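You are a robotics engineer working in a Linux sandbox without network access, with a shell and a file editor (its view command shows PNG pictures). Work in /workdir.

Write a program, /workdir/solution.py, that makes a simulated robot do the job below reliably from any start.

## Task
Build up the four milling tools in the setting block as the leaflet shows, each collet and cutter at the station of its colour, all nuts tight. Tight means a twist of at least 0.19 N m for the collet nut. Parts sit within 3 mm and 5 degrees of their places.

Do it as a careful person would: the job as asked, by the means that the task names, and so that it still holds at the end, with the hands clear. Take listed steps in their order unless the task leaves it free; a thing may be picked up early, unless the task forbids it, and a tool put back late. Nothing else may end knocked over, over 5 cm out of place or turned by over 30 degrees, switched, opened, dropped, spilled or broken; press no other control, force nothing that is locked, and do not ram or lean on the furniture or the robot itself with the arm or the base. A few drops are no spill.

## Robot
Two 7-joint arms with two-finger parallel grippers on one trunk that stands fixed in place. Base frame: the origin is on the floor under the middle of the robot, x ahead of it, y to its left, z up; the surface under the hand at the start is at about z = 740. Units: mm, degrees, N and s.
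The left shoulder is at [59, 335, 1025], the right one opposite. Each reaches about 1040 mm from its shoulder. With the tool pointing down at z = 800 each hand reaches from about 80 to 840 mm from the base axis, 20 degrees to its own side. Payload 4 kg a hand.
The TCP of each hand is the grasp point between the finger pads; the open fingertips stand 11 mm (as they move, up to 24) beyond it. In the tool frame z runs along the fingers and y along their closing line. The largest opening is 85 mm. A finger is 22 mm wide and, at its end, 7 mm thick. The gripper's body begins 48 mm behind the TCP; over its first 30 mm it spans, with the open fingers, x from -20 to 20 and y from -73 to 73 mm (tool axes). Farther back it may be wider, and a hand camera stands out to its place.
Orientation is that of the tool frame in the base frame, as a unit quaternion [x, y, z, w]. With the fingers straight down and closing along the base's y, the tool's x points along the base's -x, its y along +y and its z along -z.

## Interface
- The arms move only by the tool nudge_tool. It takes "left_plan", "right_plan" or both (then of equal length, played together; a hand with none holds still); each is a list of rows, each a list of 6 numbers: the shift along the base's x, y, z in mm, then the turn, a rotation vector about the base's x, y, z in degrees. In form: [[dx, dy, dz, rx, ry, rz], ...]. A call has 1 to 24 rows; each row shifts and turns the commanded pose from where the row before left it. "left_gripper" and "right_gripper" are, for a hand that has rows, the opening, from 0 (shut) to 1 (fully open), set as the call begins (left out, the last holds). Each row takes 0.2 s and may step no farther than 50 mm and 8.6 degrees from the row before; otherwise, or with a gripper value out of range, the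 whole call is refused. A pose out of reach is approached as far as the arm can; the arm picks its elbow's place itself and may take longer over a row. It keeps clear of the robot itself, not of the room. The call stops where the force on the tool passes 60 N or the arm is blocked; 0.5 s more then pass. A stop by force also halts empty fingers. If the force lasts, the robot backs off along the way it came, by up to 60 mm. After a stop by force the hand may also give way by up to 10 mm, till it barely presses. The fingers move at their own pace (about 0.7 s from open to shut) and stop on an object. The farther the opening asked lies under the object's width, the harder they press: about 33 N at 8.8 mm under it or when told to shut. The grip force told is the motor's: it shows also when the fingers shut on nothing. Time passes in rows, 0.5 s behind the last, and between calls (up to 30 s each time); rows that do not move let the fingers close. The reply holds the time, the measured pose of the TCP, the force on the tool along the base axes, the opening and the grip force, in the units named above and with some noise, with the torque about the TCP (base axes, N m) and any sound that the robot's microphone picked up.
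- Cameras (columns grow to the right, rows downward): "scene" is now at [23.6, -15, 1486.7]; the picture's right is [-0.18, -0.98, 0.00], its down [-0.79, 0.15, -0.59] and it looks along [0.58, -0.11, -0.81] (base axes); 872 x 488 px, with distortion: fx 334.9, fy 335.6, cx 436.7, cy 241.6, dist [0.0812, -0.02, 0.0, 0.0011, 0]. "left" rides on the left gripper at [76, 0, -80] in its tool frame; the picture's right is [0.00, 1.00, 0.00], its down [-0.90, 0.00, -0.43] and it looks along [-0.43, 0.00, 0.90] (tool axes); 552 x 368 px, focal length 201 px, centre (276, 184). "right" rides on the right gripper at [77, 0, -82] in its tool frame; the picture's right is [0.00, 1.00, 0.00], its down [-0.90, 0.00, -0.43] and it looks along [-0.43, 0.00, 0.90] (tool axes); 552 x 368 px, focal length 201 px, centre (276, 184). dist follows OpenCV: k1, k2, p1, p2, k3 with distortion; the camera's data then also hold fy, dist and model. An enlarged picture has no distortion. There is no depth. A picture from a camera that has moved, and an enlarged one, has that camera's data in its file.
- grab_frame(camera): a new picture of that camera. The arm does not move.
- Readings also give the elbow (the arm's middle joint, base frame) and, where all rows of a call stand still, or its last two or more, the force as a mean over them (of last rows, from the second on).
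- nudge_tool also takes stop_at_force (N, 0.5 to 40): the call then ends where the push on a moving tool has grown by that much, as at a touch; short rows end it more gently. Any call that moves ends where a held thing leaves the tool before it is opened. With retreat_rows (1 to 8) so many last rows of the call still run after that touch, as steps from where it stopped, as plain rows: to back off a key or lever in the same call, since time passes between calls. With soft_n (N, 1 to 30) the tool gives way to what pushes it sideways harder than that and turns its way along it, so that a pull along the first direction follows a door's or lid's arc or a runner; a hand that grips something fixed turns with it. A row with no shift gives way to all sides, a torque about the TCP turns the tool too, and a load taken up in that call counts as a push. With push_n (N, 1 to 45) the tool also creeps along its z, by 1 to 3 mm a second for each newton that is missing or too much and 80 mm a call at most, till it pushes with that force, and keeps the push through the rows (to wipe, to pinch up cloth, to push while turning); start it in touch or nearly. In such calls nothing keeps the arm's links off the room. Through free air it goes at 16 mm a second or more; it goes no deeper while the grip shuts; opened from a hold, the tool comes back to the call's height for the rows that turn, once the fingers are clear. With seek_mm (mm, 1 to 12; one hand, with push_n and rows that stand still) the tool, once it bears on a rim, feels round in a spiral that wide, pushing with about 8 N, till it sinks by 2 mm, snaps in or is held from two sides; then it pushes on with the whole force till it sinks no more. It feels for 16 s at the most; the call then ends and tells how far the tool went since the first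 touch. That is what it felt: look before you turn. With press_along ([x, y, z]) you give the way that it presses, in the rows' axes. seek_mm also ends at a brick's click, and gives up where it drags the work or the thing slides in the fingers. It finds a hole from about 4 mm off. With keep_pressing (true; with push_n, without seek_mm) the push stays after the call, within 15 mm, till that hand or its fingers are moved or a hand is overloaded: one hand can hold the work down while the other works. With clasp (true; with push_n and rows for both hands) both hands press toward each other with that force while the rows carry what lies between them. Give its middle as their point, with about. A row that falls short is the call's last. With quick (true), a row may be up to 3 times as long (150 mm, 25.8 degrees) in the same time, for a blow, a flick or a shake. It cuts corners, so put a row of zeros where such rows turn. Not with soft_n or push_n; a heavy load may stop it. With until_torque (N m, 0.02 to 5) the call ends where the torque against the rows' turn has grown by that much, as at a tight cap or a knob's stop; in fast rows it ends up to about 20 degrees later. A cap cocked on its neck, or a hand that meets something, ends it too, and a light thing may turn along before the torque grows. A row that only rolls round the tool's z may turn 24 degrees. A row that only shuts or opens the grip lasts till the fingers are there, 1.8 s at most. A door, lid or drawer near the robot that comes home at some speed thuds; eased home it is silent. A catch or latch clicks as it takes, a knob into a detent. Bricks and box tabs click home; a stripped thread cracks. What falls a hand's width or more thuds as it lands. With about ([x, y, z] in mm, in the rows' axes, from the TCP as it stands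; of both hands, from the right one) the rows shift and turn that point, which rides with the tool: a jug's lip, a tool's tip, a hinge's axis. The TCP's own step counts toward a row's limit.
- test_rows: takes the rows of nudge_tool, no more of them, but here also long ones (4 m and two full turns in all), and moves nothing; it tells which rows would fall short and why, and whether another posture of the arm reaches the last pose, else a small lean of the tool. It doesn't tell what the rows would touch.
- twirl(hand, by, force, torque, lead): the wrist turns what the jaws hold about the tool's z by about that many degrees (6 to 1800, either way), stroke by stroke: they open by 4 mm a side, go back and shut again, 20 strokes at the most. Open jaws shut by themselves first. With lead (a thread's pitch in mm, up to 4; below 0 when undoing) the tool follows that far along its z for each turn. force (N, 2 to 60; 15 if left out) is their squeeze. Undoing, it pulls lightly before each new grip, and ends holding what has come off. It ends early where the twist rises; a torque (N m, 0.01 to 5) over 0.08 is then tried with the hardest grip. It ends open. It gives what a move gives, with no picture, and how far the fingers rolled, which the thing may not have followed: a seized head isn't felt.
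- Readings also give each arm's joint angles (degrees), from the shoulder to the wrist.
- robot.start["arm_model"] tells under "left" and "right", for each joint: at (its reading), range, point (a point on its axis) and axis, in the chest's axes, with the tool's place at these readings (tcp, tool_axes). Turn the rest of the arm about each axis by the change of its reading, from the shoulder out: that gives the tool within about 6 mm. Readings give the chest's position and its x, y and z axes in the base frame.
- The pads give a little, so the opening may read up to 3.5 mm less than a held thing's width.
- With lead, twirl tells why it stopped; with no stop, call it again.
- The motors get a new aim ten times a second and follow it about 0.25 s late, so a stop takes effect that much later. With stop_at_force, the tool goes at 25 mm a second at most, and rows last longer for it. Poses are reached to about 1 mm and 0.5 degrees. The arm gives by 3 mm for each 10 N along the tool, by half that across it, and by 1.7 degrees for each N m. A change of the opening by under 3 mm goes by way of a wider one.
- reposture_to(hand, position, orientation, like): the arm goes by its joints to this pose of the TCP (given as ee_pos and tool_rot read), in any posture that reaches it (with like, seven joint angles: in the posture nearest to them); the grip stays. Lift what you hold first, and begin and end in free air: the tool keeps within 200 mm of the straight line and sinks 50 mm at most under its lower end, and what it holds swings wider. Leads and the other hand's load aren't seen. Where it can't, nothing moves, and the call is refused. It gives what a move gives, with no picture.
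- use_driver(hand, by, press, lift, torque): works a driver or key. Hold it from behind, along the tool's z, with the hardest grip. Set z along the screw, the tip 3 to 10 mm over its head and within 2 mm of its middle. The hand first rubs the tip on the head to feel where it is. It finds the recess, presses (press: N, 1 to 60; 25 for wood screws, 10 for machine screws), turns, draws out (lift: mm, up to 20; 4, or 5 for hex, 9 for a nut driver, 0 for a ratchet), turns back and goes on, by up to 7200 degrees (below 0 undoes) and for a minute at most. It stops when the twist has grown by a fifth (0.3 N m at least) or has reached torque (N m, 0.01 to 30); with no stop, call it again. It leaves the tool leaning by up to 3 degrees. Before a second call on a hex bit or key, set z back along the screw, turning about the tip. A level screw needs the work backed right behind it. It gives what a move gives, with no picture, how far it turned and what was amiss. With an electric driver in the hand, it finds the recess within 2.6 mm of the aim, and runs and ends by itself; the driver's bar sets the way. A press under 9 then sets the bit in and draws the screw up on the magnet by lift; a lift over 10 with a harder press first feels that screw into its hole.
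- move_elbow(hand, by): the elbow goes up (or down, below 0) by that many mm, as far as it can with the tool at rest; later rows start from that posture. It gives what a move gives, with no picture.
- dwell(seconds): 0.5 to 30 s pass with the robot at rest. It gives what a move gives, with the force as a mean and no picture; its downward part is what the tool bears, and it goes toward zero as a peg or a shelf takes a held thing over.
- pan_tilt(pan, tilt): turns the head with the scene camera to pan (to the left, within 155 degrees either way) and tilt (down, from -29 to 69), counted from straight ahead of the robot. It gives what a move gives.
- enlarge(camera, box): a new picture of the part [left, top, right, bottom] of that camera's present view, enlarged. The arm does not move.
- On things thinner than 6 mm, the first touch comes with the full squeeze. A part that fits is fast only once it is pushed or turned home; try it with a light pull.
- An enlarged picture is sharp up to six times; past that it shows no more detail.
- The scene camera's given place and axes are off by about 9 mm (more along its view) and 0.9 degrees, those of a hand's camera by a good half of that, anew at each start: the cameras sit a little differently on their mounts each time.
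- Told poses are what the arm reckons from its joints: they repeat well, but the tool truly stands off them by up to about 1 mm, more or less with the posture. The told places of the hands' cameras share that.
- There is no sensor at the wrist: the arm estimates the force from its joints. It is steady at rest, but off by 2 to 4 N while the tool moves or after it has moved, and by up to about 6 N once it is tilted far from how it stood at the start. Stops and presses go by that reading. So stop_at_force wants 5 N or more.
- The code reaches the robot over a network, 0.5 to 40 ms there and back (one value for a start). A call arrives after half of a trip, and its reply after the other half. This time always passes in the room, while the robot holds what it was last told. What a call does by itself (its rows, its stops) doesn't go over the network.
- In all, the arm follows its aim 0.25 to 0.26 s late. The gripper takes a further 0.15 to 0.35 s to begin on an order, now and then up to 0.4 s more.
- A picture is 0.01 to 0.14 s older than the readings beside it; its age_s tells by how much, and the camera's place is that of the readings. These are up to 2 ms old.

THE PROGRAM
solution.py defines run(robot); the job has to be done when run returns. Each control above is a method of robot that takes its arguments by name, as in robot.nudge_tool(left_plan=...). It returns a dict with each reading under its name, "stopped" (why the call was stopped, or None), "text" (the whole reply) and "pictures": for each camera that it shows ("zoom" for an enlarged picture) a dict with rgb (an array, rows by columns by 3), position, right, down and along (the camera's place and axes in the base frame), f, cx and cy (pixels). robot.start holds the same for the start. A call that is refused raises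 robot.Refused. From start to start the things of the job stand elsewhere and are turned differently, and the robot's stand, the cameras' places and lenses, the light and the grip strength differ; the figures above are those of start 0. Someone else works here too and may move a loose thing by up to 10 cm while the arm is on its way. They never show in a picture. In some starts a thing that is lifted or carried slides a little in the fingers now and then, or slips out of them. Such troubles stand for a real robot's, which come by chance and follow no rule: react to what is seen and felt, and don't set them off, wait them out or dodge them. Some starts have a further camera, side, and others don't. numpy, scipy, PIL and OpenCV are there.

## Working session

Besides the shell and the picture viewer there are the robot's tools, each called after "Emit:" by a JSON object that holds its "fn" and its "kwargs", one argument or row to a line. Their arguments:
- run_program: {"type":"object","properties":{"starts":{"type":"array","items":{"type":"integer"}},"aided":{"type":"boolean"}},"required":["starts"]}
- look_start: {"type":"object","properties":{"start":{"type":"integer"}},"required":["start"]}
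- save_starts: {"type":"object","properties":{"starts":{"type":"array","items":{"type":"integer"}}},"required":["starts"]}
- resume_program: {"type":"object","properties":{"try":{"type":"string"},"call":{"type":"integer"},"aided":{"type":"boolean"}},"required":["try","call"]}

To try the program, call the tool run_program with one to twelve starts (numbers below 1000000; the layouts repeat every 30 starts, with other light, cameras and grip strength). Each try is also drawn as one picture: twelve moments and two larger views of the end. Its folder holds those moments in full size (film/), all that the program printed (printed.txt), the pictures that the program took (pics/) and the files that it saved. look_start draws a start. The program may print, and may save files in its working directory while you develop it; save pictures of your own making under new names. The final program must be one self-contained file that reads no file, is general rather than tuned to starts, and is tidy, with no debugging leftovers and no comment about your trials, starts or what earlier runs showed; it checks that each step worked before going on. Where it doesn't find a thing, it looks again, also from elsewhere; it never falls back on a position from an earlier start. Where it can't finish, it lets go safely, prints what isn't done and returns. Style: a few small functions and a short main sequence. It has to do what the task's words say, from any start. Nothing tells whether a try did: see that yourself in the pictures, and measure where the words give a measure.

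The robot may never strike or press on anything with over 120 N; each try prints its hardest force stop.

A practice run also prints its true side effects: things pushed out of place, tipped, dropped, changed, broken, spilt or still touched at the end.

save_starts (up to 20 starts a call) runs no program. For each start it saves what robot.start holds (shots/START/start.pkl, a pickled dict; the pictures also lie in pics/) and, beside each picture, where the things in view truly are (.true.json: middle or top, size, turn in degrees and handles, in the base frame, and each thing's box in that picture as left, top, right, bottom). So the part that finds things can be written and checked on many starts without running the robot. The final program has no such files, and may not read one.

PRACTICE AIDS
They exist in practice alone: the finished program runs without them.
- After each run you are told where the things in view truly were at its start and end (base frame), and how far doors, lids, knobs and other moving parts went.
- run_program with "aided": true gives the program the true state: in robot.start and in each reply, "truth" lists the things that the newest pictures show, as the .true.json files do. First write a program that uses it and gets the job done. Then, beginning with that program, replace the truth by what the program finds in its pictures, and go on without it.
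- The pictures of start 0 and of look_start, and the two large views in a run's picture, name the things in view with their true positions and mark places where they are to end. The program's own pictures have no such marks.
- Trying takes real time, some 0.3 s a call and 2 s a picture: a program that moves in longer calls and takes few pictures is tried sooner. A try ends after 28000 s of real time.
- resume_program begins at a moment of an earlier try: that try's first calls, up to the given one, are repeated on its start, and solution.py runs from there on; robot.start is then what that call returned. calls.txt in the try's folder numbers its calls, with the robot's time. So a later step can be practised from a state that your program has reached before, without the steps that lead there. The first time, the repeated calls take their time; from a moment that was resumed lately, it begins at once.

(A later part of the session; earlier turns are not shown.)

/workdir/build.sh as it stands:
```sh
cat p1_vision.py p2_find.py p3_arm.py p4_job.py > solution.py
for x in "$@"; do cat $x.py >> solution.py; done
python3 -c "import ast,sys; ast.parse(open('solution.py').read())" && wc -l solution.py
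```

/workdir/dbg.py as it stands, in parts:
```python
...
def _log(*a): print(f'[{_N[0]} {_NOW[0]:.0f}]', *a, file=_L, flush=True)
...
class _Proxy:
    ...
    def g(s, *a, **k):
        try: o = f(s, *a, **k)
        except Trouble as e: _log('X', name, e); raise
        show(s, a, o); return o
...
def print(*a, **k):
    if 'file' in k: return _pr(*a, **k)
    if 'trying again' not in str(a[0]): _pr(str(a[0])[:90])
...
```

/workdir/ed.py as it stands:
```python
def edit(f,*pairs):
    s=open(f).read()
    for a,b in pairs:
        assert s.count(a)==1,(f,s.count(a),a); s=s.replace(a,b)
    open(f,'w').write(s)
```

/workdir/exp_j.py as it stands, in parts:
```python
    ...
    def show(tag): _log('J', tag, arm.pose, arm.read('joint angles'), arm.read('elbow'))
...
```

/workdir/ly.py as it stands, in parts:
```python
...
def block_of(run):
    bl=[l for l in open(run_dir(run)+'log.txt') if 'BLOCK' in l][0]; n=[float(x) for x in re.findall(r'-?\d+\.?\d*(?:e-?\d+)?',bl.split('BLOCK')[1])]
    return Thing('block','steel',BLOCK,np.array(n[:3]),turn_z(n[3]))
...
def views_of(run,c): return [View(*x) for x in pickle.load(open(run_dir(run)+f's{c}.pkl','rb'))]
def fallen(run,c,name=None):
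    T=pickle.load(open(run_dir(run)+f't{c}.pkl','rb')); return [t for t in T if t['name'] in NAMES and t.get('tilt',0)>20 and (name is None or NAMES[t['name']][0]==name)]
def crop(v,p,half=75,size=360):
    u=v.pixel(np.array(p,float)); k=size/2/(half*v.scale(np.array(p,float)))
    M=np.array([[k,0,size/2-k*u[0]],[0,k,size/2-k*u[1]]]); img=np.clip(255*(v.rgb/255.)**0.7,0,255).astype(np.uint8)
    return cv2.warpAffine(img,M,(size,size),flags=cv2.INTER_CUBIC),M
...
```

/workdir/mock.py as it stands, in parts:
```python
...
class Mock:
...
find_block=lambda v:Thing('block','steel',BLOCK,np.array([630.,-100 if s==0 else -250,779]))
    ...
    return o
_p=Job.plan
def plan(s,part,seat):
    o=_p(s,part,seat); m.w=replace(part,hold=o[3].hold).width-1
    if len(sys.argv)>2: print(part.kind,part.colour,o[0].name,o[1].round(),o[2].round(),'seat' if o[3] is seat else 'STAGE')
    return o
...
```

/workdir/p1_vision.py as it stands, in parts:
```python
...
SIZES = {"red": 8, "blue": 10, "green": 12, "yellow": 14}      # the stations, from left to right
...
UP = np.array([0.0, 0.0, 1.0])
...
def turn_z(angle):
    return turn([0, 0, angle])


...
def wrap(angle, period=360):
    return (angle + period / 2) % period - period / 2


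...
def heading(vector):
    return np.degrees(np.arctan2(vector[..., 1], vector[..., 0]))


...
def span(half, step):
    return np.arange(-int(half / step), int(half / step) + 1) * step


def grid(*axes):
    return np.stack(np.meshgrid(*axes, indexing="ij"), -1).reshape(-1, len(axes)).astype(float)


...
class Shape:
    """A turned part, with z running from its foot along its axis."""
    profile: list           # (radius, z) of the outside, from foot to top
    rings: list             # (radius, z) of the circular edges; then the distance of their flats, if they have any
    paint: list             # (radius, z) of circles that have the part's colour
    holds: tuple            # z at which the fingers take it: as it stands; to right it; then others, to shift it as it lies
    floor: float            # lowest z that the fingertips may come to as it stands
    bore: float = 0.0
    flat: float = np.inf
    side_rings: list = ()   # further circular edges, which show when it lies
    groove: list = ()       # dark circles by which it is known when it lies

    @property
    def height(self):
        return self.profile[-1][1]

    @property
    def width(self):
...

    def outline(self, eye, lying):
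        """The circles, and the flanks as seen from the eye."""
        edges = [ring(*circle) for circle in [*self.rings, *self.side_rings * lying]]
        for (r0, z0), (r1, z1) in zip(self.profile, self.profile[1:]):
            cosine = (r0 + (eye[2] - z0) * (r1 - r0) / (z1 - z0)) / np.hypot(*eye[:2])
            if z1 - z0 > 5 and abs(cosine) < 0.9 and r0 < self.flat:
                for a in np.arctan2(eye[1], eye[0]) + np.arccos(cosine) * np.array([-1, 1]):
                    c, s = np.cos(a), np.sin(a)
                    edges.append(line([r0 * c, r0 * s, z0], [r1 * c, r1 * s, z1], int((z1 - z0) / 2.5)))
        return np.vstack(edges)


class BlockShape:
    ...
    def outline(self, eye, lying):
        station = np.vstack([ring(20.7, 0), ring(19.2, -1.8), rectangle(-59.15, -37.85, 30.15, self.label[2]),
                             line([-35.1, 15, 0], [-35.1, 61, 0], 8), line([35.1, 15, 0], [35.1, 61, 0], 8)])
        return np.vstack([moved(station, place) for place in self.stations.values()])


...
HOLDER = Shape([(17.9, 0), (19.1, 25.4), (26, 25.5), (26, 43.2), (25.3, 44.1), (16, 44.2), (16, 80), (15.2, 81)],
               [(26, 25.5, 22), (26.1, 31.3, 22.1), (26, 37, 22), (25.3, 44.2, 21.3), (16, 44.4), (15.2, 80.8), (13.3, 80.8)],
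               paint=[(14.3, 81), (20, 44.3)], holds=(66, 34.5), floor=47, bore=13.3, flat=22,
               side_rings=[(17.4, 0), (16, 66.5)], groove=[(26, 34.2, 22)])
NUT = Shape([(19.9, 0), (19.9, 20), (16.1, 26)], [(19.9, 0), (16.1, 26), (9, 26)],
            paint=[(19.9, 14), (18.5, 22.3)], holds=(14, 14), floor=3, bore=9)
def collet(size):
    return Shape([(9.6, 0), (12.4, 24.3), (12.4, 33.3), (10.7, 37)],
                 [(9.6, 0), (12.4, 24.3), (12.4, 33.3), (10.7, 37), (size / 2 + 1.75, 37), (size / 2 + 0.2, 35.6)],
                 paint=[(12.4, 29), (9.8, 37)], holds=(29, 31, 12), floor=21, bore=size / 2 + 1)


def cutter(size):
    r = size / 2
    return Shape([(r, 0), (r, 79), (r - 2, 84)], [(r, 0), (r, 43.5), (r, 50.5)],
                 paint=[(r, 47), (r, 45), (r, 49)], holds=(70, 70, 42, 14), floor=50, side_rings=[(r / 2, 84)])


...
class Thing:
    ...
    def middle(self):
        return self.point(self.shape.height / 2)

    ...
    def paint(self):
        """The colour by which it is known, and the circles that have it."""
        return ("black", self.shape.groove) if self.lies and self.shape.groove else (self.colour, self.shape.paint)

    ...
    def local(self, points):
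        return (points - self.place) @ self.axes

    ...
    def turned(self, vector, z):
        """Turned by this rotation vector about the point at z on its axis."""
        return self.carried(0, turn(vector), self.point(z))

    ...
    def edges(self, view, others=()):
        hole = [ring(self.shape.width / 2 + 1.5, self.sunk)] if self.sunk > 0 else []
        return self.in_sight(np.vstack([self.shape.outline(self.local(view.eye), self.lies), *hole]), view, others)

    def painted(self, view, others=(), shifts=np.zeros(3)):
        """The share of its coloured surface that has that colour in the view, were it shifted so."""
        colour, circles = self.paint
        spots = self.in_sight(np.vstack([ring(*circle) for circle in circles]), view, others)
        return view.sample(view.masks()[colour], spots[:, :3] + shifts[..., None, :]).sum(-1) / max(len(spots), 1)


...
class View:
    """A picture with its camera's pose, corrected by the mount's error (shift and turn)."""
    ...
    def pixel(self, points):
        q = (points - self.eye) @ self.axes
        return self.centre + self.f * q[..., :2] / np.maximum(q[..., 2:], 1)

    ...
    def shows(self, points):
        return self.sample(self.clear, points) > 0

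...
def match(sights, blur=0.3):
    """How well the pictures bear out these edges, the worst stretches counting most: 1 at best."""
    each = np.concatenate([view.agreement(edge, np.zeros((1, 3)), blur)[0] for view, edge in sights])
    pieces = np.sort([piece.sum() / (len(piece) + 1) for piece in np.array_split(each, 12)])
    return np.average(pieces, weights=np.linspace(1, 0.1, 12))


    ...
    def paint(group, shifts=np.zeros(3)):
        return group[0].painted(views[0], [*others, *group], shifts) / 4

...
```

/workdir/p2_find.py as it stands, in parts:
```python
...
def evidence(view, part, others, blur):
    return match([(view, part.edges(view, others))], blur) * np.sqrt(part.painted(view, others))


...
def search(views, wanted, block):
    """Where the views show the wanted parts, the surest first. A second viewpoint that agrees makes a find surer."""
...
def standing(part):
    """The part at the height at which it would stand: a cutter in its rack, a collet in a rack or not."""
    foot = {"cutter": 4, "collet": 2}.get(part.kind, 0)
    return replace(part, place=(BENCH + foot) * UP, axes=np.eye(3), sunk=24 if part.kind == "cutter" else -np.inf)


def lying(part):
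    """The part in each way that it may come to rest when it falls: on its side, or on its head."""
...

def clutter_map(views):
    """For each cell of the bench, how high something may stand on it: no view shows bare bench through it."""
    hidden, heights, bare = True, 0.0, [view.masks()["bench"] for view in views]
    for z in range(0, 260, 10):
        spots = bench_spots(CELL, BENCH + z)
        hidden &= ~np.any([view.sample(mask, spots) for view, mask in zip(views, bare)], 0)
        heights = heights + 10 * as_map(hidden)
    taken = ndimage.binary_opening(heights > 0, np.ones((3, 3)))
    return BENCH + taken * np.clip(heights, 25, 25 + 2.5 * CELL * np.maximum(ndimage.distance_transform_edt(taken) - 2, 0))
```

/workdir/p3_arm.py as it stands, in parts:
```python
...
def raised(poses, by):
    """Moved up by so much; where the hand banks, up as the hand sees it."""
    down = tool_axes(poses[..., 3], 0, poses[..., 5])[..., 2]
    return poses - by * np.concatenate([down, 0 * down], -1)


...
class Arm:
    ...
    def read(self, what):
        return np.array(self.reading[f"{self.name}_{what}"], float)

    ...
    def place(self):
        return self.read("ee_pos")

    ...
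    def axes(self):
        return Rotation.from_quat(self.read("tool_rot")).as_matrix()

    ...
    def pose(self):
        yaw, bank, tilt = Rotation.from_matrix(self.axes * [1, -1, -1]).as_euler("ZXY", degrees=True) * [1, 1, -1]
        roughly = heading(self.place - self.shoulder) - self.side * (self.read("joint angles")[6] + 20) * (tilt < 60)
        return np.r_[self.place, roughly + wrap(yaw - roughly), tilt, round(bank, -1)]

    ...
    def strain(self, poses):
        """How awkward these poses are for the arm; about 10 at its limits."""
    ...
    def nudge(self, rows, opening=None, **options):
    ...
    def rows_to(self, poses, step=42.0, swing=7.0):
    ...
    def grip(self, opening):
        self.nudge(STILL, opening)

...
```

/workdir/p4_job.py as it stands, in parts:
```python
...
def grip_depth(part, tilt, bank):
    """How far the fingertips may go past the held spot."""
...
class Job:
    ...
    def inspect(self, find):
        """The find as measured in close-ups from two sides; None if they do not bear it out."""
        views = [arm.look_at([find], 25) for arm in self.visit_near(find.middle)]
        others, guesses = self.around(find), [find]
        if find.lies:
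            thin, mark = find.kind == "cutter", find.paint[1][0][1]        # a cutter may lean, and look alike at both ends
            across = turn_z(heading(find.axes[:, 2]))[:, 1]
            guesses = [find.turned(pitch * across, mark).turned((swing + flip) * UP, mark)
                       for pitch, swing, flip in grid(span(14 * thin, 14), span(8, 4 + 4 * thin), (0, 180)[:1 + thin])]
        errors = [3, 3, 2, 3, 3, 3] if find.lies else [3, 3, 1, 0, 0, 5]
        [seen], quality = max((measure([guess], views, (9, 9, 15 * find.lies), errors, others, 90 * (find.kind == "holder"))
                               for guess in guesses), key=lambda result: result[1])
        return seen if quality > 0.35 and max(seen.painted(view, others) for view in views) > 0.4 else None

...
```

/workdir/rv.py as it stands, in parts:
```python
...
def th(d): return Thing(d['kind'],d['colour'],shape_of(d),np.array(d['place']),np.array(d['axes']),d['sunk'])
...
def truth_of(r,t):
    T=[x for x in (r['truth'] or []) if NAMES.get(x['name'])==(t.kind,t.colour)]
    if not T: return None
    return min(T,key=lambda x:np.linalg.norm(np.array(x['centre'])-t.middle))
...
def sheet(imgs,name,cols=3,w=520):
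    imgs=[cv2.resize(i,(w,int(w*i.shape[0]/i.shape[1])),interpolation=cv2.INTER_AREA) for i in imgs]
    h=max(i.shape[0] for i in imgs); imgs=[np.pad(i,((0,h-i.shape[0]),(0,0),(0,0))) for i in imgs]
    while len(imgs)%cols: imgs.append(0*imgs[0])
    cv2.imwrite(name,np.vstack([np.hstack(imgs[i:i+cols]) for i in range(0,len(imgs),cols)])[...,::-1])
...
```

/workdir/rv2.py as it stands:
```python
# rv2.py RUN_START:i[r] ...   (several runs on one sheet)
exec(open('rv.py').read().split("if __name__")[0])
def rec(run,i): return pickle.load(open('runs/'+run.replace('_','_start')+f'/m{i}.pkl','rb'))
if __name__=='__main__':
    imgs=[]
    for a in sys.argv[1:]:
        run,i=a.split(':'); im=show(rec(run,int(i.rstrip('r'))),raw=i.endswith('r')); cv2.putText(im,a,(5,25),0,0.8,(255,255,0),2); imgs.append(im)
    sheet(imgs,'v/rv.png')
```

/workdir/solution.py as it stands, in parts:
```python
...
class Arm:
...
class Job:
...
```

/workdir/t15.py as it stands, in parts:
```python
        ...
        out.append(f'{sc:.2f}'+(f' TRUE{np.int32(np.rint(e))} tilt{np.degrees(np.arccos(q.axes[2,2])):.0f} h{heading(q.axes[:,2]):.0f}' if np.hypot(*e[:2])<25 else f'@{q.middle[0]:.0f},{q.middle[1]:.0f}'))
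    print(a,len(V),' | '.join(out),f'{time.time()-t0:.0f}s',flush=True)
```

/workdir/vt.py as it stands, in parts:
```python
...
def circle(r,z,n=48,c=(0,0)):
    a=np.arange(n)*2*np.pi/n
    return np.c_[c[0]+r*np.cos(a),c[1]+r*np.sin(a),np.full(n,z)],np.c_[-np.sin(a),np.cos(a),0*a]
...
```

```bash
cd /workdir && cat > t19.py <<'EOF'
# replay of Job.inspect on recorded close-ups
exec(open('rv2.py').read().split("if __name__=='__main__':\n    imgs")[0])
import re
def cases(runs):
    for f in sorted(sum([glob.glob(f'runs/{r}/log.txt') for r in runs],[])):
        seen=set()
        for l in open(f):
            m=re.match(r'\[(\d+) \d+\]\s+M (\d+) <genexpr> (\w+)',l)
            if m and m[1] not in seen: seen.add(m[1]); yield f.split('/')[1].replace('_start','_'),int(m[2])
_m=measure; Q=[]
def measure(*a,**k): o=_m(*a,**k); Q.append(o); return o
class Fake:
    def __init__(s,r): s.r=r; s.V=[View(*v) for v in r['views']]
    def visit_near(s,p):
        for v in s.V: s.v=v; yield s
    def look_at(s,*a): return s.v
    def around(s,f): return [th(d) for d in s.r['others']]
if __name__=='__main__':
    imgs=[]; nf=0
    for run,i in cases(sys.argv[1:]):
        r=rec(run,i); f=th(r['things'][0]); T=truth_of(r,f); true=T and np.linalg.norm(f.middle-T['centre'])<20
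        if not true:
            nf+=1
            if nf%3: continue
        Q.clear(); t0=time.time(); F=Fake(r); o=Job.inspect(F,f); [g],q=max(Q,key=lambda x:x[1]); g=o or g
        print(run,i,f.kind,'TRUE ' if true else 'false',f'q {q:.2f} (was {r["q"]:.2f}) p {max(g.painted(v,F.around(f)) for v in F.V):.2f}','ok' if o else '--',
              (f"err {g.middle-T['centre']} tilt {np.degrees(np.arccos(g.axes[2,2])):.0f}/{T['tilt']} yaw {wrap(heading(g.axes[:,0])-T['yaw'],180):.0f}" if true else ''),f'{time.time()-t0:.0f}s',flush=True)
        if true: im=show(r,[g]); cv2.putText(im,f'{run}:{i}',(5,25),0,0.8,(255,255,0),2); imgs.append(im)
    sheet(imgs,'v/rv.png',cols=5,w=320)
EOF
timeout 570 python3 t19.py '016_*'
```

```text
016_33 5 holder TRUE  q 0.48 (was 0.23) p 0.77 ok err [ 1.66 -0.25  0.67] tilt 90/90 yaw -0 4s
016_33 11 holder TRUE  q 0.48 (was 0.44) p 0.87 ok err [ 1.4  -0.11  1.05] tilt 90/90 yaw -0 4s
016_33 21 holder TRUE  q 0.46 (was 0.45) p 0.84 ok err [ 1.37 -0.85  1.81] tilt 90/90 yaw -1 4s
016_33 25 holder TRUE  q 0.34 (was 0.31) p 0.84 -- err [ 1.17 -1.2  -1.63] tilt 89/90 yaw 3 3s
016_33 28 holder TRUE  q 0.38 (was 0.38) p 0.74 ok err [ 1.23 -0.55  1.19] tilt 91/90 yaw -0 3s
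016_33 32 holder TRUE  q 0.44 (was 0.24) p 0.91 ok err [1.26 0.01 0.58] tilt 91/90 yaw -0 3s
016_33 35 holder TRUE  q 0.14 (was 0.14) p 0.97 -- err [-4.55 -1.35  4.23] tilt 74/90 yaw 46 3s
016_33 38 holder TRUE  q 0.23 (was 0.18) p 0.94 -- err [-2.44 -4.35  0.08] tilt 76/90 yaw 44 3s
016_33 42 holder TRUE  q 0.21 (was 0.19) p 0.84 -- err [-2.62 -4.67 -0.74] tilt 76/90 yaw 37 3s
016_33 45 holder false q 0.08 (was 0.06) p 0.00 --  5s
016_33 52 holder false q 0.07 (was 0.05) p 0.59 --  4s
016_33 61 holder TRUE  q 0.43 (was 0.30) p 0.84 ok err [ 0.99 -0.06  0.41] tilt 91/90 yaw -0 3s
016_33 64 holder false q 0.06 (was 0.07) p 1.00 --  5s
016_33 73 holder false q 0.06 (was 0.02) p 0.03 --  4s
016_35 5 holder TRUE  q 0.42 (was 0.20) p 0.72 ok err [ 0.73  0.95 -0.08] tilt 91/90 yaw 0 6s
016_35 8 holder TRUE  q 0.43 (was 0.26) p 0.77 ok err [0.89 1.19 3.21] tilt 89/90 yaw 0 6s
016_35 11 holder false q 0.02 (was -0.03) p 0.06 --  6s
016_35 18 holder false q 0.12 (was 0.11) p 0.44 --  4s
016_35 25 holder false q 0.12 (was 0.09) p 0.39 --  4s
016_35 31 holder TRUE  q 0.41 (was 0.16) p 0.75 ok err [1.13 1.06 0.22] tilt 91/90 yaw 0 5s
016_35 35 holder false q 0.11 (was 0.11) p 0.82 --  1s
016_35 42 holder false q 0.08 (was 0.04) p 0.10 --  3s
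016_36 5 holder TRUE  q 0.44 (was 0.44) p 0.77 ok err [ 0.74 -0.41  0.36] tilt 91/90 yaw 0 5s
016_39 1 holder TRUE  q 0.42 (was 0.43) p 0.81 ok err [ 1.06 -0.84 -0.36] tilt 91/90 yaw -1 4s
016_39 17 collet TRUE  q 0.65 (was 0.64) p 0.95 ok err [ 0.77 -0.24  0.09] tilt 83/84 yaw 3 1s
016_42 1 holder TRUE  q 0.46 (was 0.46) p 0.87 ok err [-0.15 -0.25  0.52] tilt 72/71 yaw -1 5s
016_42 15 collet TRUE  q 0.49 (was 0.49) p 0.52 ok err [-0.1  -1.1  -0.53] tilt 84/84 yaw -7 1s
016_44 2 holder TRUE  q 0.46 (was 0.45) p 0.84 ok err [-0.67 -0.63  0.64] tilt 91/90 yaw -2 3s
016_44 20 collet TRUE  q 0.62 (was 0.59) p 0.95 ok err [ 0.53 -1.04 -0.35] tilt 84/84 yaw -62 1s
016_44 28 collet TRUE  q 0.49 (was 0.47) p 0.95 ok err [ 0.65 -0.26 -0.75] tilt 84/84 yaw -6 1s
016_46 14 collet TRUE  q 0.46 (was 0.46) p 0.88 ok err [ 0.24 -0.22  0.4 ] tilt 84/84 yaw 1 1s
```

```bash
cd /workdir && cat > e1.py <<'EOF'
from ed import edit
s=open('p4_job.py').read()
a=s.index('        others, guesses = self.around(find), [find]'); b=s.index('        errors = [3, 3, 2, 3, 3, 3]')
s=s[:a]+'        others = self.around(find)\n'+s[b:]
open('p4_job.py','w').write(s)
edit('p4_job.py',('for guess in guesses), key=lambda result: result[1])','for guess in variants(find)), key=lambda result: result[1])'),('quality > 0.35 and max','quality > 0.27 and max'))
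edit('p2_find.py',('''def clutter_map(''','''def variants(find):
    """The find, and ways of lying that look much like it from one side: a long part may lean, a cutter be reversed."""
    across, mark = turn_z(heading(find.axes[:, 2]))[:, 1], find.paint[1][0][1]
    pitches, flips = span(16 * (find.shape.height > 50), 16), (0, 180) if find.kind == "cutter" else (0,)
    return [find.turned(pitch * across, mark).turned((swing + flip) * UP, mark)
            for pitch, swing, flip in grid(pitches, span(8, 4 * len(flips)), flips)] if find.lies else [find]


def clutter_map('''))
EOF
python3 e1.py; cat > t20.py <<'EOF'
exec(open('ly.py').read().split("if __name__=='__main__':\n    for s")[0])
run,c='016_46',240; V=views_of(run,c); b=block_of(run); F=fallen(run,c); print(F)
p=th(dict(kind='collet',colour='yellow',place=np.zeros(3),axes=np.eye(3),sunk=-np.inf)); up=lying(p)[-1]; up.place[:2]=F[0]['centre'][:2]
imgs=[]
for v in V+views_of(run,314):
    if v.shows(up.middle[None])[0]:
        im,M=crop(v,up.middle,35,260); 
        for u in v.pixel(up.edges(v)[:,:3]): cv2.circle(im,tuple(np.rint(M@np.r_[u,1]).astype(int).tolist()),1,(255,0,255),-1)
        imgs.append(im); print(f'{evidence(v,up,[b],.6):.2f}/{up.painted(v):.2f}',end=' ')
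sheet(imgs[:12],'v/rv.png',cols=6,w=260)
for c in (240,314): print([(round(s,2),q.middle.round(),q.axes[2,2].round(1)) for s,q in search(views_of(run,c),[[standing(p)]+lying(p)],b)[:3]])
EOF
python3 t20.py
```

```text
[{'name': 'yellow collet', 'centre': [421.0, -307.0, 758.0], 'size': [24.0, 24.0, 37.0], 'yaw': 9.0, 'tilt': 180, 'foot_top_z': [740.0, 777.0]}]
0.48/0.71 0.47/0.76 0.43/0.75 0.58/0.76 0.50/0.67 [(np.float64(0.21), array([ 774., -461.,  753.]), np.float64(0.0)), (np.float64(0.13), array([ 564., -236.,  752.]), np.float64(0.1)), (np.float64(0.12), array([ 755., -480.,  752.]), np.float64(0.1))]
[(np.float64(0.88), array([ 420., -309.,  758.]), np.float64(-1.0)), (np.float64(0.28), array([ 893., -160.,  759.]), np.float64(-1.0)), (np.float64(0.24), array([ 758., -432.,  753.]), np.float64(-0.0))]
```

View /workdir/v/rv.png

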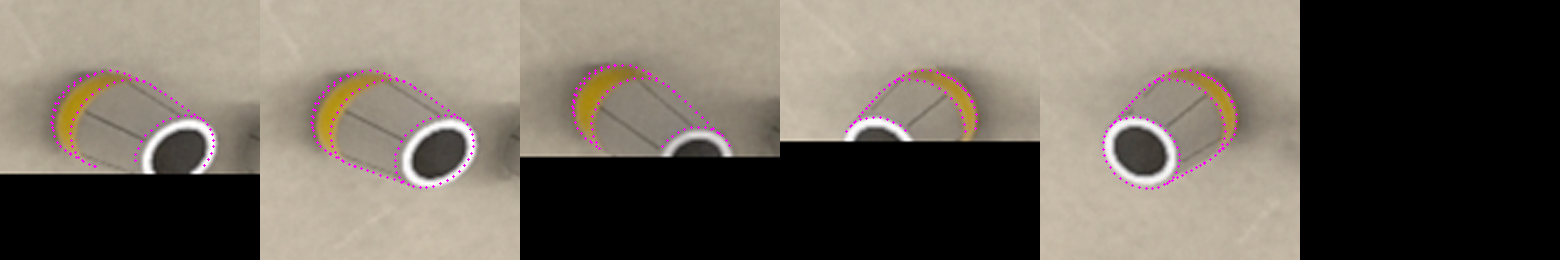

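```bash
cd /workdir && cat > e1.py <<'EOF'
from ed import edit
edit('p1_vision.py',
('side_rings: list = ()   # further circular edges, which show when it lies','side_rings: list = ()   # further circular edges, which show when it has fallen'),
('''    def outline(self, eye, lying):
        """The circles''','''    def outline(self, eye, fallen):
        """The circles'''),('*self.side_rings * lying]','*self.side_rings * fallen]'),('    def outline(self, eye, lying):\n        station','    def outline(self, eye, fallen):\n        station'),
('self.local(view.eye), self.lies)','self.local(view.eye), self.fallen)'),
('bore=size / 2 + 1)','bore=size / 2 + 1,\n                 side_rings=[(size / 2 + 0.2, 0)])'))
EOF
python3 e1.py; cat > t21.py <<'EOF'
src=open('mock.py').read(); import sys; sys.argv=['x','2']; exec(src[:src.index('_p=Job.plan')])
m=Mock(); job=Job(m); job.block=find_block(0); job.clutter=clutter_map(0); job.loose=[]; job.make_room=lambda a:0
Arm.reaches=lambda *a:True
for kind,pos,hs in (('holder',(820,145),(0,60,75,105,180,255)),('holder',(800,-100),(30,90,110,270)),('holder',(400,0),(0,90,180)),('collet',(420,-500),(0,90,180,None)),('cutter',(780,-500),(0,90,180)),('nut',(450,250),(0,180,None))):
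    for h in hs:
        p=Thing(kind,'red',{'holder':HOLDER,'nut':NUT,'collet':collet(8),'cutter':cutter(8)}[kind]); p=lying(p)[-1 if h is None else h//15]; p.place[:2]+=pos-p.middle[:2]
        seat=job.seat(p,'green'); t0=time.time()
        try: a,pick,put,g=job.plan(p,seat); print(kind,pos,h,a.name,np.int32(pick.round()),np.int32(put.round()),'seat' if g is seat else 'lay' if g.lies else 'stand',g.hold,'strain',a.strain(raised(np.array([pick,put]),70)).round(1),f'd {grip_depth(replace(p,hold=g.hold),pick[4],pick[5]):.0f} {time.time()-t0:.1f}s')
        except Trouble as e: print(kind,pos,h,e)
EOF
python3 t21.py
```

```text
holder (820, 145) 0 left [811 145 769   0  24   0] [511 148 769   0  24   0] lay 1 strain [0.  0.1] d 14 0.7s
holder (820, 145) 60 left [815 146 777  60 -16 -20] [ 486 -341  779  -50   74    0] stand 1 strain [2.3 0. ] d 5 0.7s
holder (820, 145) 75 left [815 145 777  75 -16 -20] [ 486 -341  779  -50   74    0] stand 1 strain [0.5 0. ] d 5 0.7s
holder (820, 145) 105 left [818 146 772 -75  40  10] [ 513  142  782 -140  -50    0] stand 1 strain [0.1 0.1] d 9 0.7s
holder (820, 145) 180 left [821 145 768   0  48   0] [ 517  145  780 -140  -42    0] stand 1 strain [0.  0.1] d 14 0.8s
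holder (820, 145) 255 right [818 142 769  75  56 -10] [ 494 -346  784  110  -34    0] stand 1 strain [1.5 0.1] d 9 0.7s
holder (800, -100) 30 right [ 792 -104  769   30   24    0] [ 487 -352  769    0   24    0] lay 1 strain [0.  0.1] d 14 0.7s
holder (800, -100) 90 right [ 795 -102  777   90  -16  -20] [517 133 779  80  74   0] stand 1 strain [1.7 0. ] d 5 0.7s
holder (800, -100) 110 left [798 -98 771 -75  48  10] [ 514  143  783 -140  -42    0] stand 1 strain [0.1 0.1] d 9 0.8s
holder (800, -100) 270 right [ 798 -101  772   90   40  -10] [ 492 -344  782  120  -50    0] stand 1 strain [1.  0.1] d 9 0.7s
holder (400, 0) 0 right [397  -2 772   0 -16  10] [513 142 777  40  74   0] stand 1 strain [0.4 0. ] d 12 0.8s
holder (400, 0) 90 right [398  -3 772  90 -16 -10] [518 139 777  80  74   0] stand 1 strain [0.3 0. ] d 12 0.8s
holder (400, 0) 180 left [ 403    0  769 -180  -24    0] [ 496 -346  777  -90   66    0] stand 1 strain [0.5 0. ] d 14 0.9s
collet (420, -500) 0 right [ 432 -500  766    0    0    0] [ 619 -294  842   30   84    0] seat 1 strain [0. 0.] d 11 0.2s
collet (420, -500) 90 right [ 420 -488  766   90    0    0] [ 620 -296  842   40   84    0] seat 1 strain [0.3 0.1] d 11 0.3s
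collet (420, -500) 180 right [ 408 -500  766    0    0    0] [ 484 -352  766    0    0    0] lay 1 strain [0. 0.] d 11 0.2s
collet (420, -500) None right [ 420 -495  773   90  -32    0] [505 148 755   0  64   0] lay 2 strain [0.1 0.6] d 14 2.6s
cutter (780, -500) 0 right [ 749 -500  766    0    8    0] [ 465 -352  766    0    8    0] lay 3 strain [0.2 0. ] d 1 0.1s
cutter (780, -500) 90 right [ 780 -462  767   90  -24    0] [ 610 -299  882   30   66    0] seat 1 strain [11.4  0. ] d -2 0.1s
cutter (780, -500) 180 right [ 738 -500  767    0   32    0] [ 619 -268  886  120  -58    0] seat 1 strain [0.  0.1] d -3 0.1s
nut (450, 250) 0 left [451 250 768   0   0   0] [ 623 -283  844  -40   90    0] seat 1 strain [0. 0.] d 14 0.2s
nut (450, 250) 180 right [446 250 768 180 -24   0] [ 623 -292  847   30   66    0] seat 1 strain [0.3 0. ] d 14 0.2s
nut (450, 250) None right [443 251 768 170 -24   0] [505 148 767   0  66   0] lay 1 strain [0.2 0.7] d 6 2.3s
```

```bash
cd /workdir && python3 -c "
from ed import edit
edit('p4_job.py',('(bank / 15) ** 2','abs(bank) / 10'))" && cat > hooks.py <<'EOF'


# ======== DEV ONLY: made-up drops
_H = {}
_ji = Job.__init__
def _jinit(s, robot):
    _ji(s, robot); r = _H['rng'] = np.random.default_rng(int(abs(sum(robot.start['left_ee_pos']) * 10)))
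    _H['a'], _H['b'], _H['c'] = r.permutation(list(SIZES))[:3]; _H['done'] = set(); _log('HOOK', _H['a'], _H['b'])
Job.__init__ = _jinit
_fp = Job.fit_part
def _fit(s, kind, colour):
    _H['now'] = kind, colour
    if colour in (_H['a'], _H['b']) or kind == 'holder' and colour == _H['c']: _fp(s, kind, colour)
Job.fit_part = _fit
Job.tighten = lambda s, c: None
_go = Job.go
def _hgo(s, arm, pose, opening=None, part=None):
    now, r = _H.get('now'), _H['rng']
    if arm.load and now not in _H['done']:
        _H['done'].add(now); load, arm.load = arm.load, None; w = arm.width
        t = arm.pose[4]; h = r.uniform(50, 110); _log('HOOK drop', round(h))
        arm.nudge(arm.rows_to([raised(arm.pose, h)]))
        if now[1] == _H['a'] or now[0] == 'holder':
            by = r.uniform(12, 25) * (1 + (now[0] == 'nut'))
            arm.nudge(arm.rows_to([arm.pose + [0, 0, 0, r.uniform(-30, 30), by if t < 12 else -by, 0]])); arm.grip(w + 20)
        else: arm.nudge([[0, 0, 0, 0, 0, 0]] + [np.r_[r.uniform(-15, 15, 2), 0, 0, 0, 0]] * 4, w + 20)
        arm.load = load; arm.grip(0)
    _go(s, arm, pose, opening, part)
Job.go = _hgo
EOF
bash build.sh dbg hooks
```

```text
1490 solution.py
```

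Emit:
{"fn": "run_program", "kwargs": {
  "starts": [62,63,65,67,70,72,76],
  "aided": true
}}

```text
start 62: the program ran to its end; ended at 1128 s after 679 calls; force stops 0; side effects: none; picture: runs/017_start62/film.png
truly, at the start (base frame, mm): tool holder middle [772.0, -285.0, 780.0], turned -146.0 degrees; red collet middle [418.0, -543.0, 758.0], turned 21.0 degrees; twist drill middle [727.0, -509.0, 786.0], turned -126.0 degrees; tool holder middle [904.0, 145.0, 780.0], turned 129.0 degrees; blue collet middle [422.0, -383.0, 758.0], turned -109.0 degrees; end mill middle [668.0, -590.0, 786.0], turned -126.0 degrees; tool holder middle [864.0, 53.0, 780.0], turned 112.0 degrees; green collet middle [575.0, -701.0, 751.0], turned 17.0 degrees; ball mill middle [756.0, -468.0, 786.0], turned -126.0 degrees; tool holder middle [752.0, -120.0, 780.0], turned -167.0 degrees; yellow collet middle [512.0, -508.0, 758.0], turned 140.0 degrees; reamer middle [698.0, -549.0, 786.0], turned -126.0 degrees; collet nut middle [597.0, 229.0, 753.0], turned -34.0 degrees; collet nut middle [384.0, -20.0, 753.0], turned 23.0 degrees; collet nut middle [440.0, -120.0, 753.0], turned 177.0 degrees; collet nut middle [521.0, -194.0, 753.0], turned -144.0 degrees
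truly, at the end (base frame, mm): tool holder middle [772.0, -285.0, 780.0], turned -146.0 degrees; red collet middle [630.0, -135.0, 828.0], turned 54.0 degrees; twist drill middle [630.0, -135.0, 844.0], turned -144.0 degrees; tool holder middle [630.0, -136.0, 793.0], turned -90.0 degrees; blue collet middle [422.0, -383.0, 758.0], turned -109.0 degrees; end mill middle [668.0, -589.0, 786.0], turned -126.0 degrees; tool holder middle [630.0, -212.0, 793.0], turned 88.0 degrees; green collet middle [575.0, -701.0, 751.0], turned 17.0 degrees; ball mill middle [756.0, -468.0, 786.0], turned -126.0 degrees; tool holder middle [630.0, -364.0, 793.0], turned -90.0 degrees; yellow collet middle [630.0, -364.0, 828.0], turned 135.0 degrees; reamer middle [503.0, -51.0, 747.0], turned -88.0 degrees; collet nut middle [630.0, -136.0, 843.0], turned -27.0 degrees; collet nut middle [384.0, -20.0, 753.0], turned 23.0 degrees; collet nut middle [440.0, -120.0, 753.0], turned 177.0 degrees; collet nut middle [521.0, -194.0, 753.0], turned -144.0 degrees
The yellow tool is not finished: the cutter could not be fitted.

start 63: the program ran to its end; ended at 1209 s after 799 calls; force stops 0; side effects: none; picture: runs/017_start63/film.png
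truly, at the start (base frame, mm): tool holder middle [654.0, -57.0, 780.0], turned 6.0 degrees; red collet middle [509.0, -579.0, 758.0], turned -157.0 degrees; tool holder middle [558.0, -299.0, 780.0], turned 114.0 degrees; blue collet middle [549.0, -457.0, 758.0], turned -132.0 degrees; end mill middle [847.0, -647.0, 786.0], turned -58.0 degrees; tool holder middle [761.0, -326.0, 780.0], turned -152.0 degrees; green collet middle [558.0, -620.0, 758.0], turned -10.0 degrees; ball mill middle [767.0, -520.0, 786.0], turned -58.0 degrees; tool holder middle [638.0, 217.0, 780.0], turned 170.0 degrees; yellow collet middle [444.0, -405.0, 758.0], turned -83.0 degrees; reamer middle [820.0, -605.0, 786.0], turned -58.0 degrees; collet nut middle [456.0, 161.0, 753.0], turned 113.0 degrees; collet nut middle [543.0, -9.0, 753.0], turned -103.0 degrees; collet nut middle [570.0, 115.0, 753.0], turned -146.0 degrees; collet nut middle [557.0, -221.0, 753.0], turned 39.0 degrees; holder rack middle [750.0, 50.0, 751.0], turned -90.0 degrees
truly, at the end (base frame, mm): tool holder middle [680.0, -288.0, 793.0], turned 90.0 degrees; red collet middle [681.0, -136.0, 828.0], turned -149.0 degrees; twist drill middle [680.0, -137.0, 844.0], turned -36.0 degrees; tool holder middle [680.0, -365.0, 793.0], turned 90.0 degrees; blue collet middle [549.0, -457.0, 758.0], turned -132.0 degrees; end mill middle [847.0, -647.0, 786.0], turned -58.0 degrees; tool holder middle [761.0, -326.0, 780.0], turned -152.0 degrees; green collet middle [679.0, -289.0, 828.0], turned -11.0 degrees; ball mill middle [679.0, -288.0, 844.0], turned -9.0 degrees; tool holder middle [680.0, -136.0, 793.0], turned 89.0 degrees; yellow collet middle [444.0, -405.0, 758.0], turned -83.0 degrees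; reamer middle [820.0, -605.0, 786.0], turned -58.0 degrees; collet nut middle [680.0, -136.0, 843.0], turned 79.0 degrees; collet nut middle [543.0, -9.0, 753.0], turned -103.0 degrees; collet nut middle [680.0, -288.0, 843.0], turned -124.0 degrees; collet nut middle [531.0, -195.0, 753.0], turned 27.0 degrees

start 65: the program ran to its end; ended at 1109 s after 714 calls; force stops 0; side effects: none; picture: runs/017_start65/film.png
truly, at the start (base frame, mm): tool holder middle [828.0, 111.0, 780.0], turned -20.0 degrees; red collet middle [417.0, -526.0, 758.0], turned 127.0 degrees; twist drill middle [715.0, -432.0, 786.0], turned -65.0 degrees; tool holder middle [392.0, -24.0, 780.0], turned 117.0 degrees; blue collet middle [526.0, -290.0, 758.0], turned 166.0 degrees; end mill middle [757.0, -523.0, 786.0], turned -65.0 degrees; tool holder middle [739.0, -231.0, 780.0], turned 37.0 degrees; green collet middle [659.0, -595.0, 758.0], turned -47.0 degrees; ball mill middle [695.0, -386.0, 786.0], turned -65.0 degrees; tool holder middle [737.0, -98.0, 780.0], turned -155.0 degrees; yellow collet middle [442.0, -397.0, 758.0], turned -54.0 degrees; reamer middle [736.0, -477.0, 786.0], turned -65.0 degrees; collet nut middle [541.0, 140.0, 753.0], turned -92.0 degrees; collet nut middle [395.0, 87.0, 753.0], turned -97.0 degrees; collet nut middle [499.0, 14.0, 753.0], turned 81.0 degrees; collet nut middle [571.0, -6.0, 753.0], turned -84.0 degrees
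truly, at the end (base frame, mm): tool holder middle [630.0, -86.0, 793.0], turned 89.0 degrees; red collet middle [417.0, -526.0, 758.0], turned 127.0 degrees; twist drill middle [715.0, -432.0, 786.0], turned -66.0 degrees; tool holder middle [630.0, -162.0, 793.0], turned -90.0 degrees; blue collet middle [630.0, -162.0, 828.0], turned -127.0 degrees; end mill middle [630.0, -162.0, 844.0], turned -58.0 degrees; tool holder middle [739.0, -232.0, 780.0], turned 37.0 degrees; green collet middle [657.0, -602.0, 758.0], turned -39.0 degrees; ball mill middle [695.0, -386.0, 786.0], turned -66.0 degrees; tool holder middle [630.0, -314.0, 793.0], turned -91.0 degrees; yellow collet middle [630.0, -314.0, 828.0], turned 44.0 degrees; reamer middle [666.0, -587.0, 747.0], turned 63.0 degrees; collet nut middle [630.0, -162.0, 843.0], turned -93.0 degrees; collet nut middle [395.0, 87.0, 753.0], turned -97.0 degrees; collet nut middle [523.0, 14.0, 753.0], turned 69.0 degrees; collet nut middle [571.0, -6.0, 753.0], turned -84.0 degrees
The yellow tool is not finished: the cutter was not found.

start 67: the program ran to its end; ended at 932 s after 614 calls; force stops 0; side effects: none; picture: runs/017_start67/film.png
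truly, at the start (base frame, mm): tool holder middle [635.0, 189.0, 780.0], turned -159.0 degrees; red collet middle [639.0, -567.0, 758.0], turned 150.0 degrees; twist drill middle [739.0, -426.0, 786.0], turned -74.0 degrees; tool holder middle [723.0, -221.0, 780.0], turned -2.0 degrees; blue collet middle [482.0, -506.0, 758.0], turned 108.0 degrees; end mill middle [767.0, -522.0, 786.0], turned -74.0 degrees; tool holder middle [751.0, -91.0, 780.0], turned -90.0 degrees; green collet middle [780.0, -695.0, 758.0], turned -160.0 degrees; ball mill middle [725.0, -378.0, 786.0], turned -74.0 degrees; tool holder middle [503.0, -199.0, 780.0], turned 29.0 degrees; yellow collet middle [580.0, -535.0, 762.0], turned -90.0 degrees; reamer middle [753.0, -474.0, 786.0], turned -74.0 degrees; collet nut middle [540.0, 182.0, 753.0], turned -160.0 degrees; collet nut middle [419.0, 151.0, 753.0], turned -103.0 degrees; collet nut middle [552.0, -22.0, 753.0], turned 106.0 degrees; collet nut middle [373.0, -83.0, 753.0], turned -118.0 degrees
truly, at the end (base frame, mm): tool holder middle [630.0, -136.0, 793.0], turned 90.0 degrees; red collet middle [630.0, -136.0, 828.0], turned -105.0 degrees; twist drill middle [630.0, -136.0, 844.0], turned -59.0 degrees; tool holder middle [723.0, -221.0, 780.0], turned -2.0 degrees; blue collet middle [545.0, -380.0, 758.0], turned 98.0 degrees; end mill middle [767.0, -522.0, 786.0], turned -74.0 degrees; tool holder middle [630.0, -212.0, 793.0], turned -90.0 degrees; green collet middle [780.0, -695.0, 758.0], turned -160.0 degrees; ball mill middle [725.0, -378.0, 786.0], turned -74.0 degrees; tool holder middle [630.0, -288.0, 793.0], turned -90.0 degrees; yellow collet middle [579.0, -535.0, 762.0], turned -91.0 degrees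; reamer middle [753.0, -474.0, 786.0], turned -74.0 degrees; collet nut middle [630.0, -136.0, 843.0], turned -159.0 degrees; collet nut middle [419.0, 151.0, 753.0], turned -103.0 degrees; collet nut middle [552.0, -22.0, 753.0], turned 106.0 degrees; collet nut middle [373.0, -83.0, 753.0], turned -118.0 degrees
The blue tool is not finished: the collet was not found.

start 70: the program ran to its end; ended at 1119 s after 680 calls; force stops 0; side effects: none; picture: runs/017_start70/film.png
truly, at the start (base frame, mm): tool holder middle [440.0, -153.0, 780.0], turned -176.0 degrees; red collet middle [401.0, -423.0, 758.0], turned -133.0 degrees; tool holder middle [664.0, 255.0, 780.0], turned 133.0 degrees; blue collet middle [496.0, -395.0, 758.0], turned 95.0 degrees; end mill middle [752.0, -602.0, 786.0], turned -83.0 degrees; tool holder middle [855.0, 78.0, 780.0], turned 120.0 degrees; green collet middle [488.0, -597.0, 758.0], turned -2.0 degrees; tool holder middle [765.0, -299.0, 780.0], turned -146.0 degrees; yellow collet middle [419.0, -363.0, 758.0], turned -13.0 degrees; reamer middle [745.0, -552.0, 786.0], turned -83.0 degrees; collet nut middle [415.0, 169.0, 753.0], turned 123.0 degrees; collet nut middle [502.0, 92.0, 753.0], turned 162.0 degrees; collet nut middle [450.0, 20.0, 753.0], turned -96.0 degrees; collet nut middle [523.0, -59.0, 753.0], turned -153.0 degrees; holder rack middle [700.0, 100.0, 751.0], turned -90.0 degrees
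truly, at the end (base frame, mm): tool holder middle [630.0, -314.0, 793.0], turned 92.0 degrees; twist drill middle [630.0, -86.0, 844.0], turned -29.0 degrees; tool holder middle [630.0, -86.0, 793.0], turned -90.0 degrees; blue collet middle [496.0, -395.0, 758.0], turned 95.0 degrees; end mill middle [752.0, -602.0, 786.0], turned -83.0 degrees; tool holder middle [630.0, -238.0, 793.0], turned -90.0 degrees; green collet middle [631.0, -237.0, 828.0], turned 113.0 degrees; ball mill middle [631.0, -237.0, 844.0], turned -106.0 degrees; tool holder middle [765.0, -299.0, 780.0], turned -146.0 degrees; yellow collet middle [417.0, -360.0, 758.0], turned -13.0 degrees; reamer middle [745.0, -552.0, 786.0], turned -83.0 degrees; collet nut middle [630.0, -86.0, 843.0], turned -157.0 degrees; collet nut middle [630.0, -238.0, 843.0], turned 155.0 degrees; collet nut middle [450.0, 20.0, 753.0], turned -96.0 degrees; collet nut middle [523.0, -59.0, 753.0], turned -153.0 degrees; collet rack middle [579.0, -510.0, 748.0], turned -90.0 degrees

start 72: the program ran to its end; ended at 870 s after 635 calls; force stops 0; side effects: none; picture: runs/017_start72/film.png
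truly, at the start (base frame, mm): tool holder middle [619.0, 278.0, 780.0], turned -64.0 degrees; red collet middle [603.0, -454.0, 758.0], turned 40.0 degrees; twist drill middle [718.0, -501.0, 786.0], turned -104.0 degrees; tool holder middle [735.0, 176.0, 780.0], turned -47.0 degrees; blue collet middle [478.0, -349.0, 758.0], turned 43.0 degrees; end mill middle [694.0, -598.0, 786.0], turned -104.0 degrees; tool holder middle [706.0, -125.0, 780.0], turned 111.0 degrees; green collet middle [429.0, -604.0, 758.0], turned 54.0 degrees; ball mill middle [729.0, -452.0, 786.0], turned -104.0 degrees; tool holder middle [652.0, -34.0, 780.0], turned -176.0 degrees; yellow collet middle [443.0, -469.0, 758.0], turned 87.0 degrees; reamer middle [706.0, -550.0, 786.0], turned -104.0 degrees; collet nut middle [452.0, 324.0, 753.0], turned 168.0 degrees; collet nut middle [357.0, 195.0, 753.0], turned 87.0 degrees; collet nut middle [487.0, 103.0, 753.0], turned -117.0 degrees; collet nut middle [488.0, -115.0, 753.0], turned -48.0 degrees
truly, at the end (base frame, mm): tool holder middle [580.0, -86.0, 793.0], turned 90.0 degrees; red collet middle [603.0, -454.0, 758.0], turned 40.0 degrees; twist drill middle [717.0, -501.0, 786.0], turned -104.0 degrees; tool holder middle [580.0, -238.0, 793.0], turned -89.0 degrees; blue collet middle [478.0, -349.0, 758.0], turned 43.0 degrees; end mill middle [694.0, -598.0, 786.0], turned -104.0 degrees; tool holder middle [706.0, -125.0, 780.0], turned 111.0 degrees; green collet middle [580.0, -238.0, 828.0], turned 13.0 degrees; ball mill middle [580.0, -238.0, 844.0], turned -79.0 degrees; tool holder middle [580.0, -314.0, 793.0], turned -90.0 degrees; yellow collet middle [579.0, -313.0, 828.0], turned 56.0 degrees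; reamer middle [383.0, -839.0, 747.0], turned 45.0 degrees; collet nut middle [580.0, -238.0, 843.0], turned 174.0 degrees; collet nut middle [357.0, 195.0, 753.0], turned 87.0 degrees; collet nut middle [487.0, 103.0, 753.0], turned -117.0 degrees; collet nut middle [488.0, -115.0, 753.0], turned -48.0 degrees
The yellow tool is not finished: the cutter was not found.

start 76: the program ran to its end; ended at 809 s after 539 calls; force stops 0; side effects: none; picture: runs/017_start76/film.png
truly, at the start (base frame, mm): tool holder middle [756.0, 321.0, 780.0], turned 2.0 degrees; red collet middle [411.0, -361.0, 758.0], turned 71.0 degrees; twist drill middle [755.0, -330.0, 786.0], turned -102.0 degrees; tool holder middle [657.0, 355.0, 780.0], turned -120.0 degrees; blue collet middle [554.0, -304.0, 758.0], turned -144.0 degrees; end mill middle [734.0, -428.0, 786.0], turned -102.0 degrees; tool holder middle [464.0, -19.0, 780.0], turned 55.0 degrees; green collet middle [419.0, -478.0, 758.0], turned 2.0 degrees; ball mill middle [766.0, -281.0, 786.0], turned -102.0 degrees; tool holder middle [732.0, -126.0, 780.0], turned -14.0 degrees; yellow collet middle [669.0, -389.0, 758.0], turned 18.0 degrees; reamer middle [745.0, -379.0, 786.0], turned -102.0 degrees; collet nut middle [447.0, 362.0, 753.0], turned 69.0 degrees; collet nut middle [518.0, 291.0, 753.0], turned -171.0 degrees; collet nut middle [478.0, 204.0, 753.0], turned 156.0 degrees; collet nut middle [524.0, 79.0, 753.0], turned -36.0 degrees
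truly, at the end (base frame, mm): tool holder middle [630.0, -188.0, 793.0], turned -91.0 degrees; red collet middle [411.0, -361.0, 758.0], turned 71.0 degrees; twist drill middle [755.0, -330.0, 786.0], turned -102.0 degrees; tool holder middle [630.0, -112.0, 793.0], turned -88.0 degrees; blue collet middle [630.0, -113.0, 828.0], turned -156.0 degrees; end mill middle [630.0, -113.0, 844.0], turned -44.0 degrees; tool holder middle [630.0, -264.0, 793.0], turned 90.0 degrees; green collet middle [630.0, -187.0, 828.0], turned 13.0 degrees; ball mill middle [825.0, -294.0, 746.0], turned 2.0 degrees; tool holder middle [732.0, -126.0, 780.0], turned -14.0 degrees; yellow collet middle [669.0, -389.0, 758.0], turned 18.0 degrees; reamer middle [744.0, -379.0, 786.0], turned -102.0 degrees; collet nut middle [630.0, -112.0, 843.0], turned 55.0 degrees; collet nut middle [518.0, 291.0, 753.0], turned -171.0 degrees; collet nut middle [478.0, 204.0, 753.0], turned 156.0 degrees; collet nut middle [523.0, 81.0, 753.0], turned -36.0 degrees
The green tool is not finished: the cutter could not be fitted.
```

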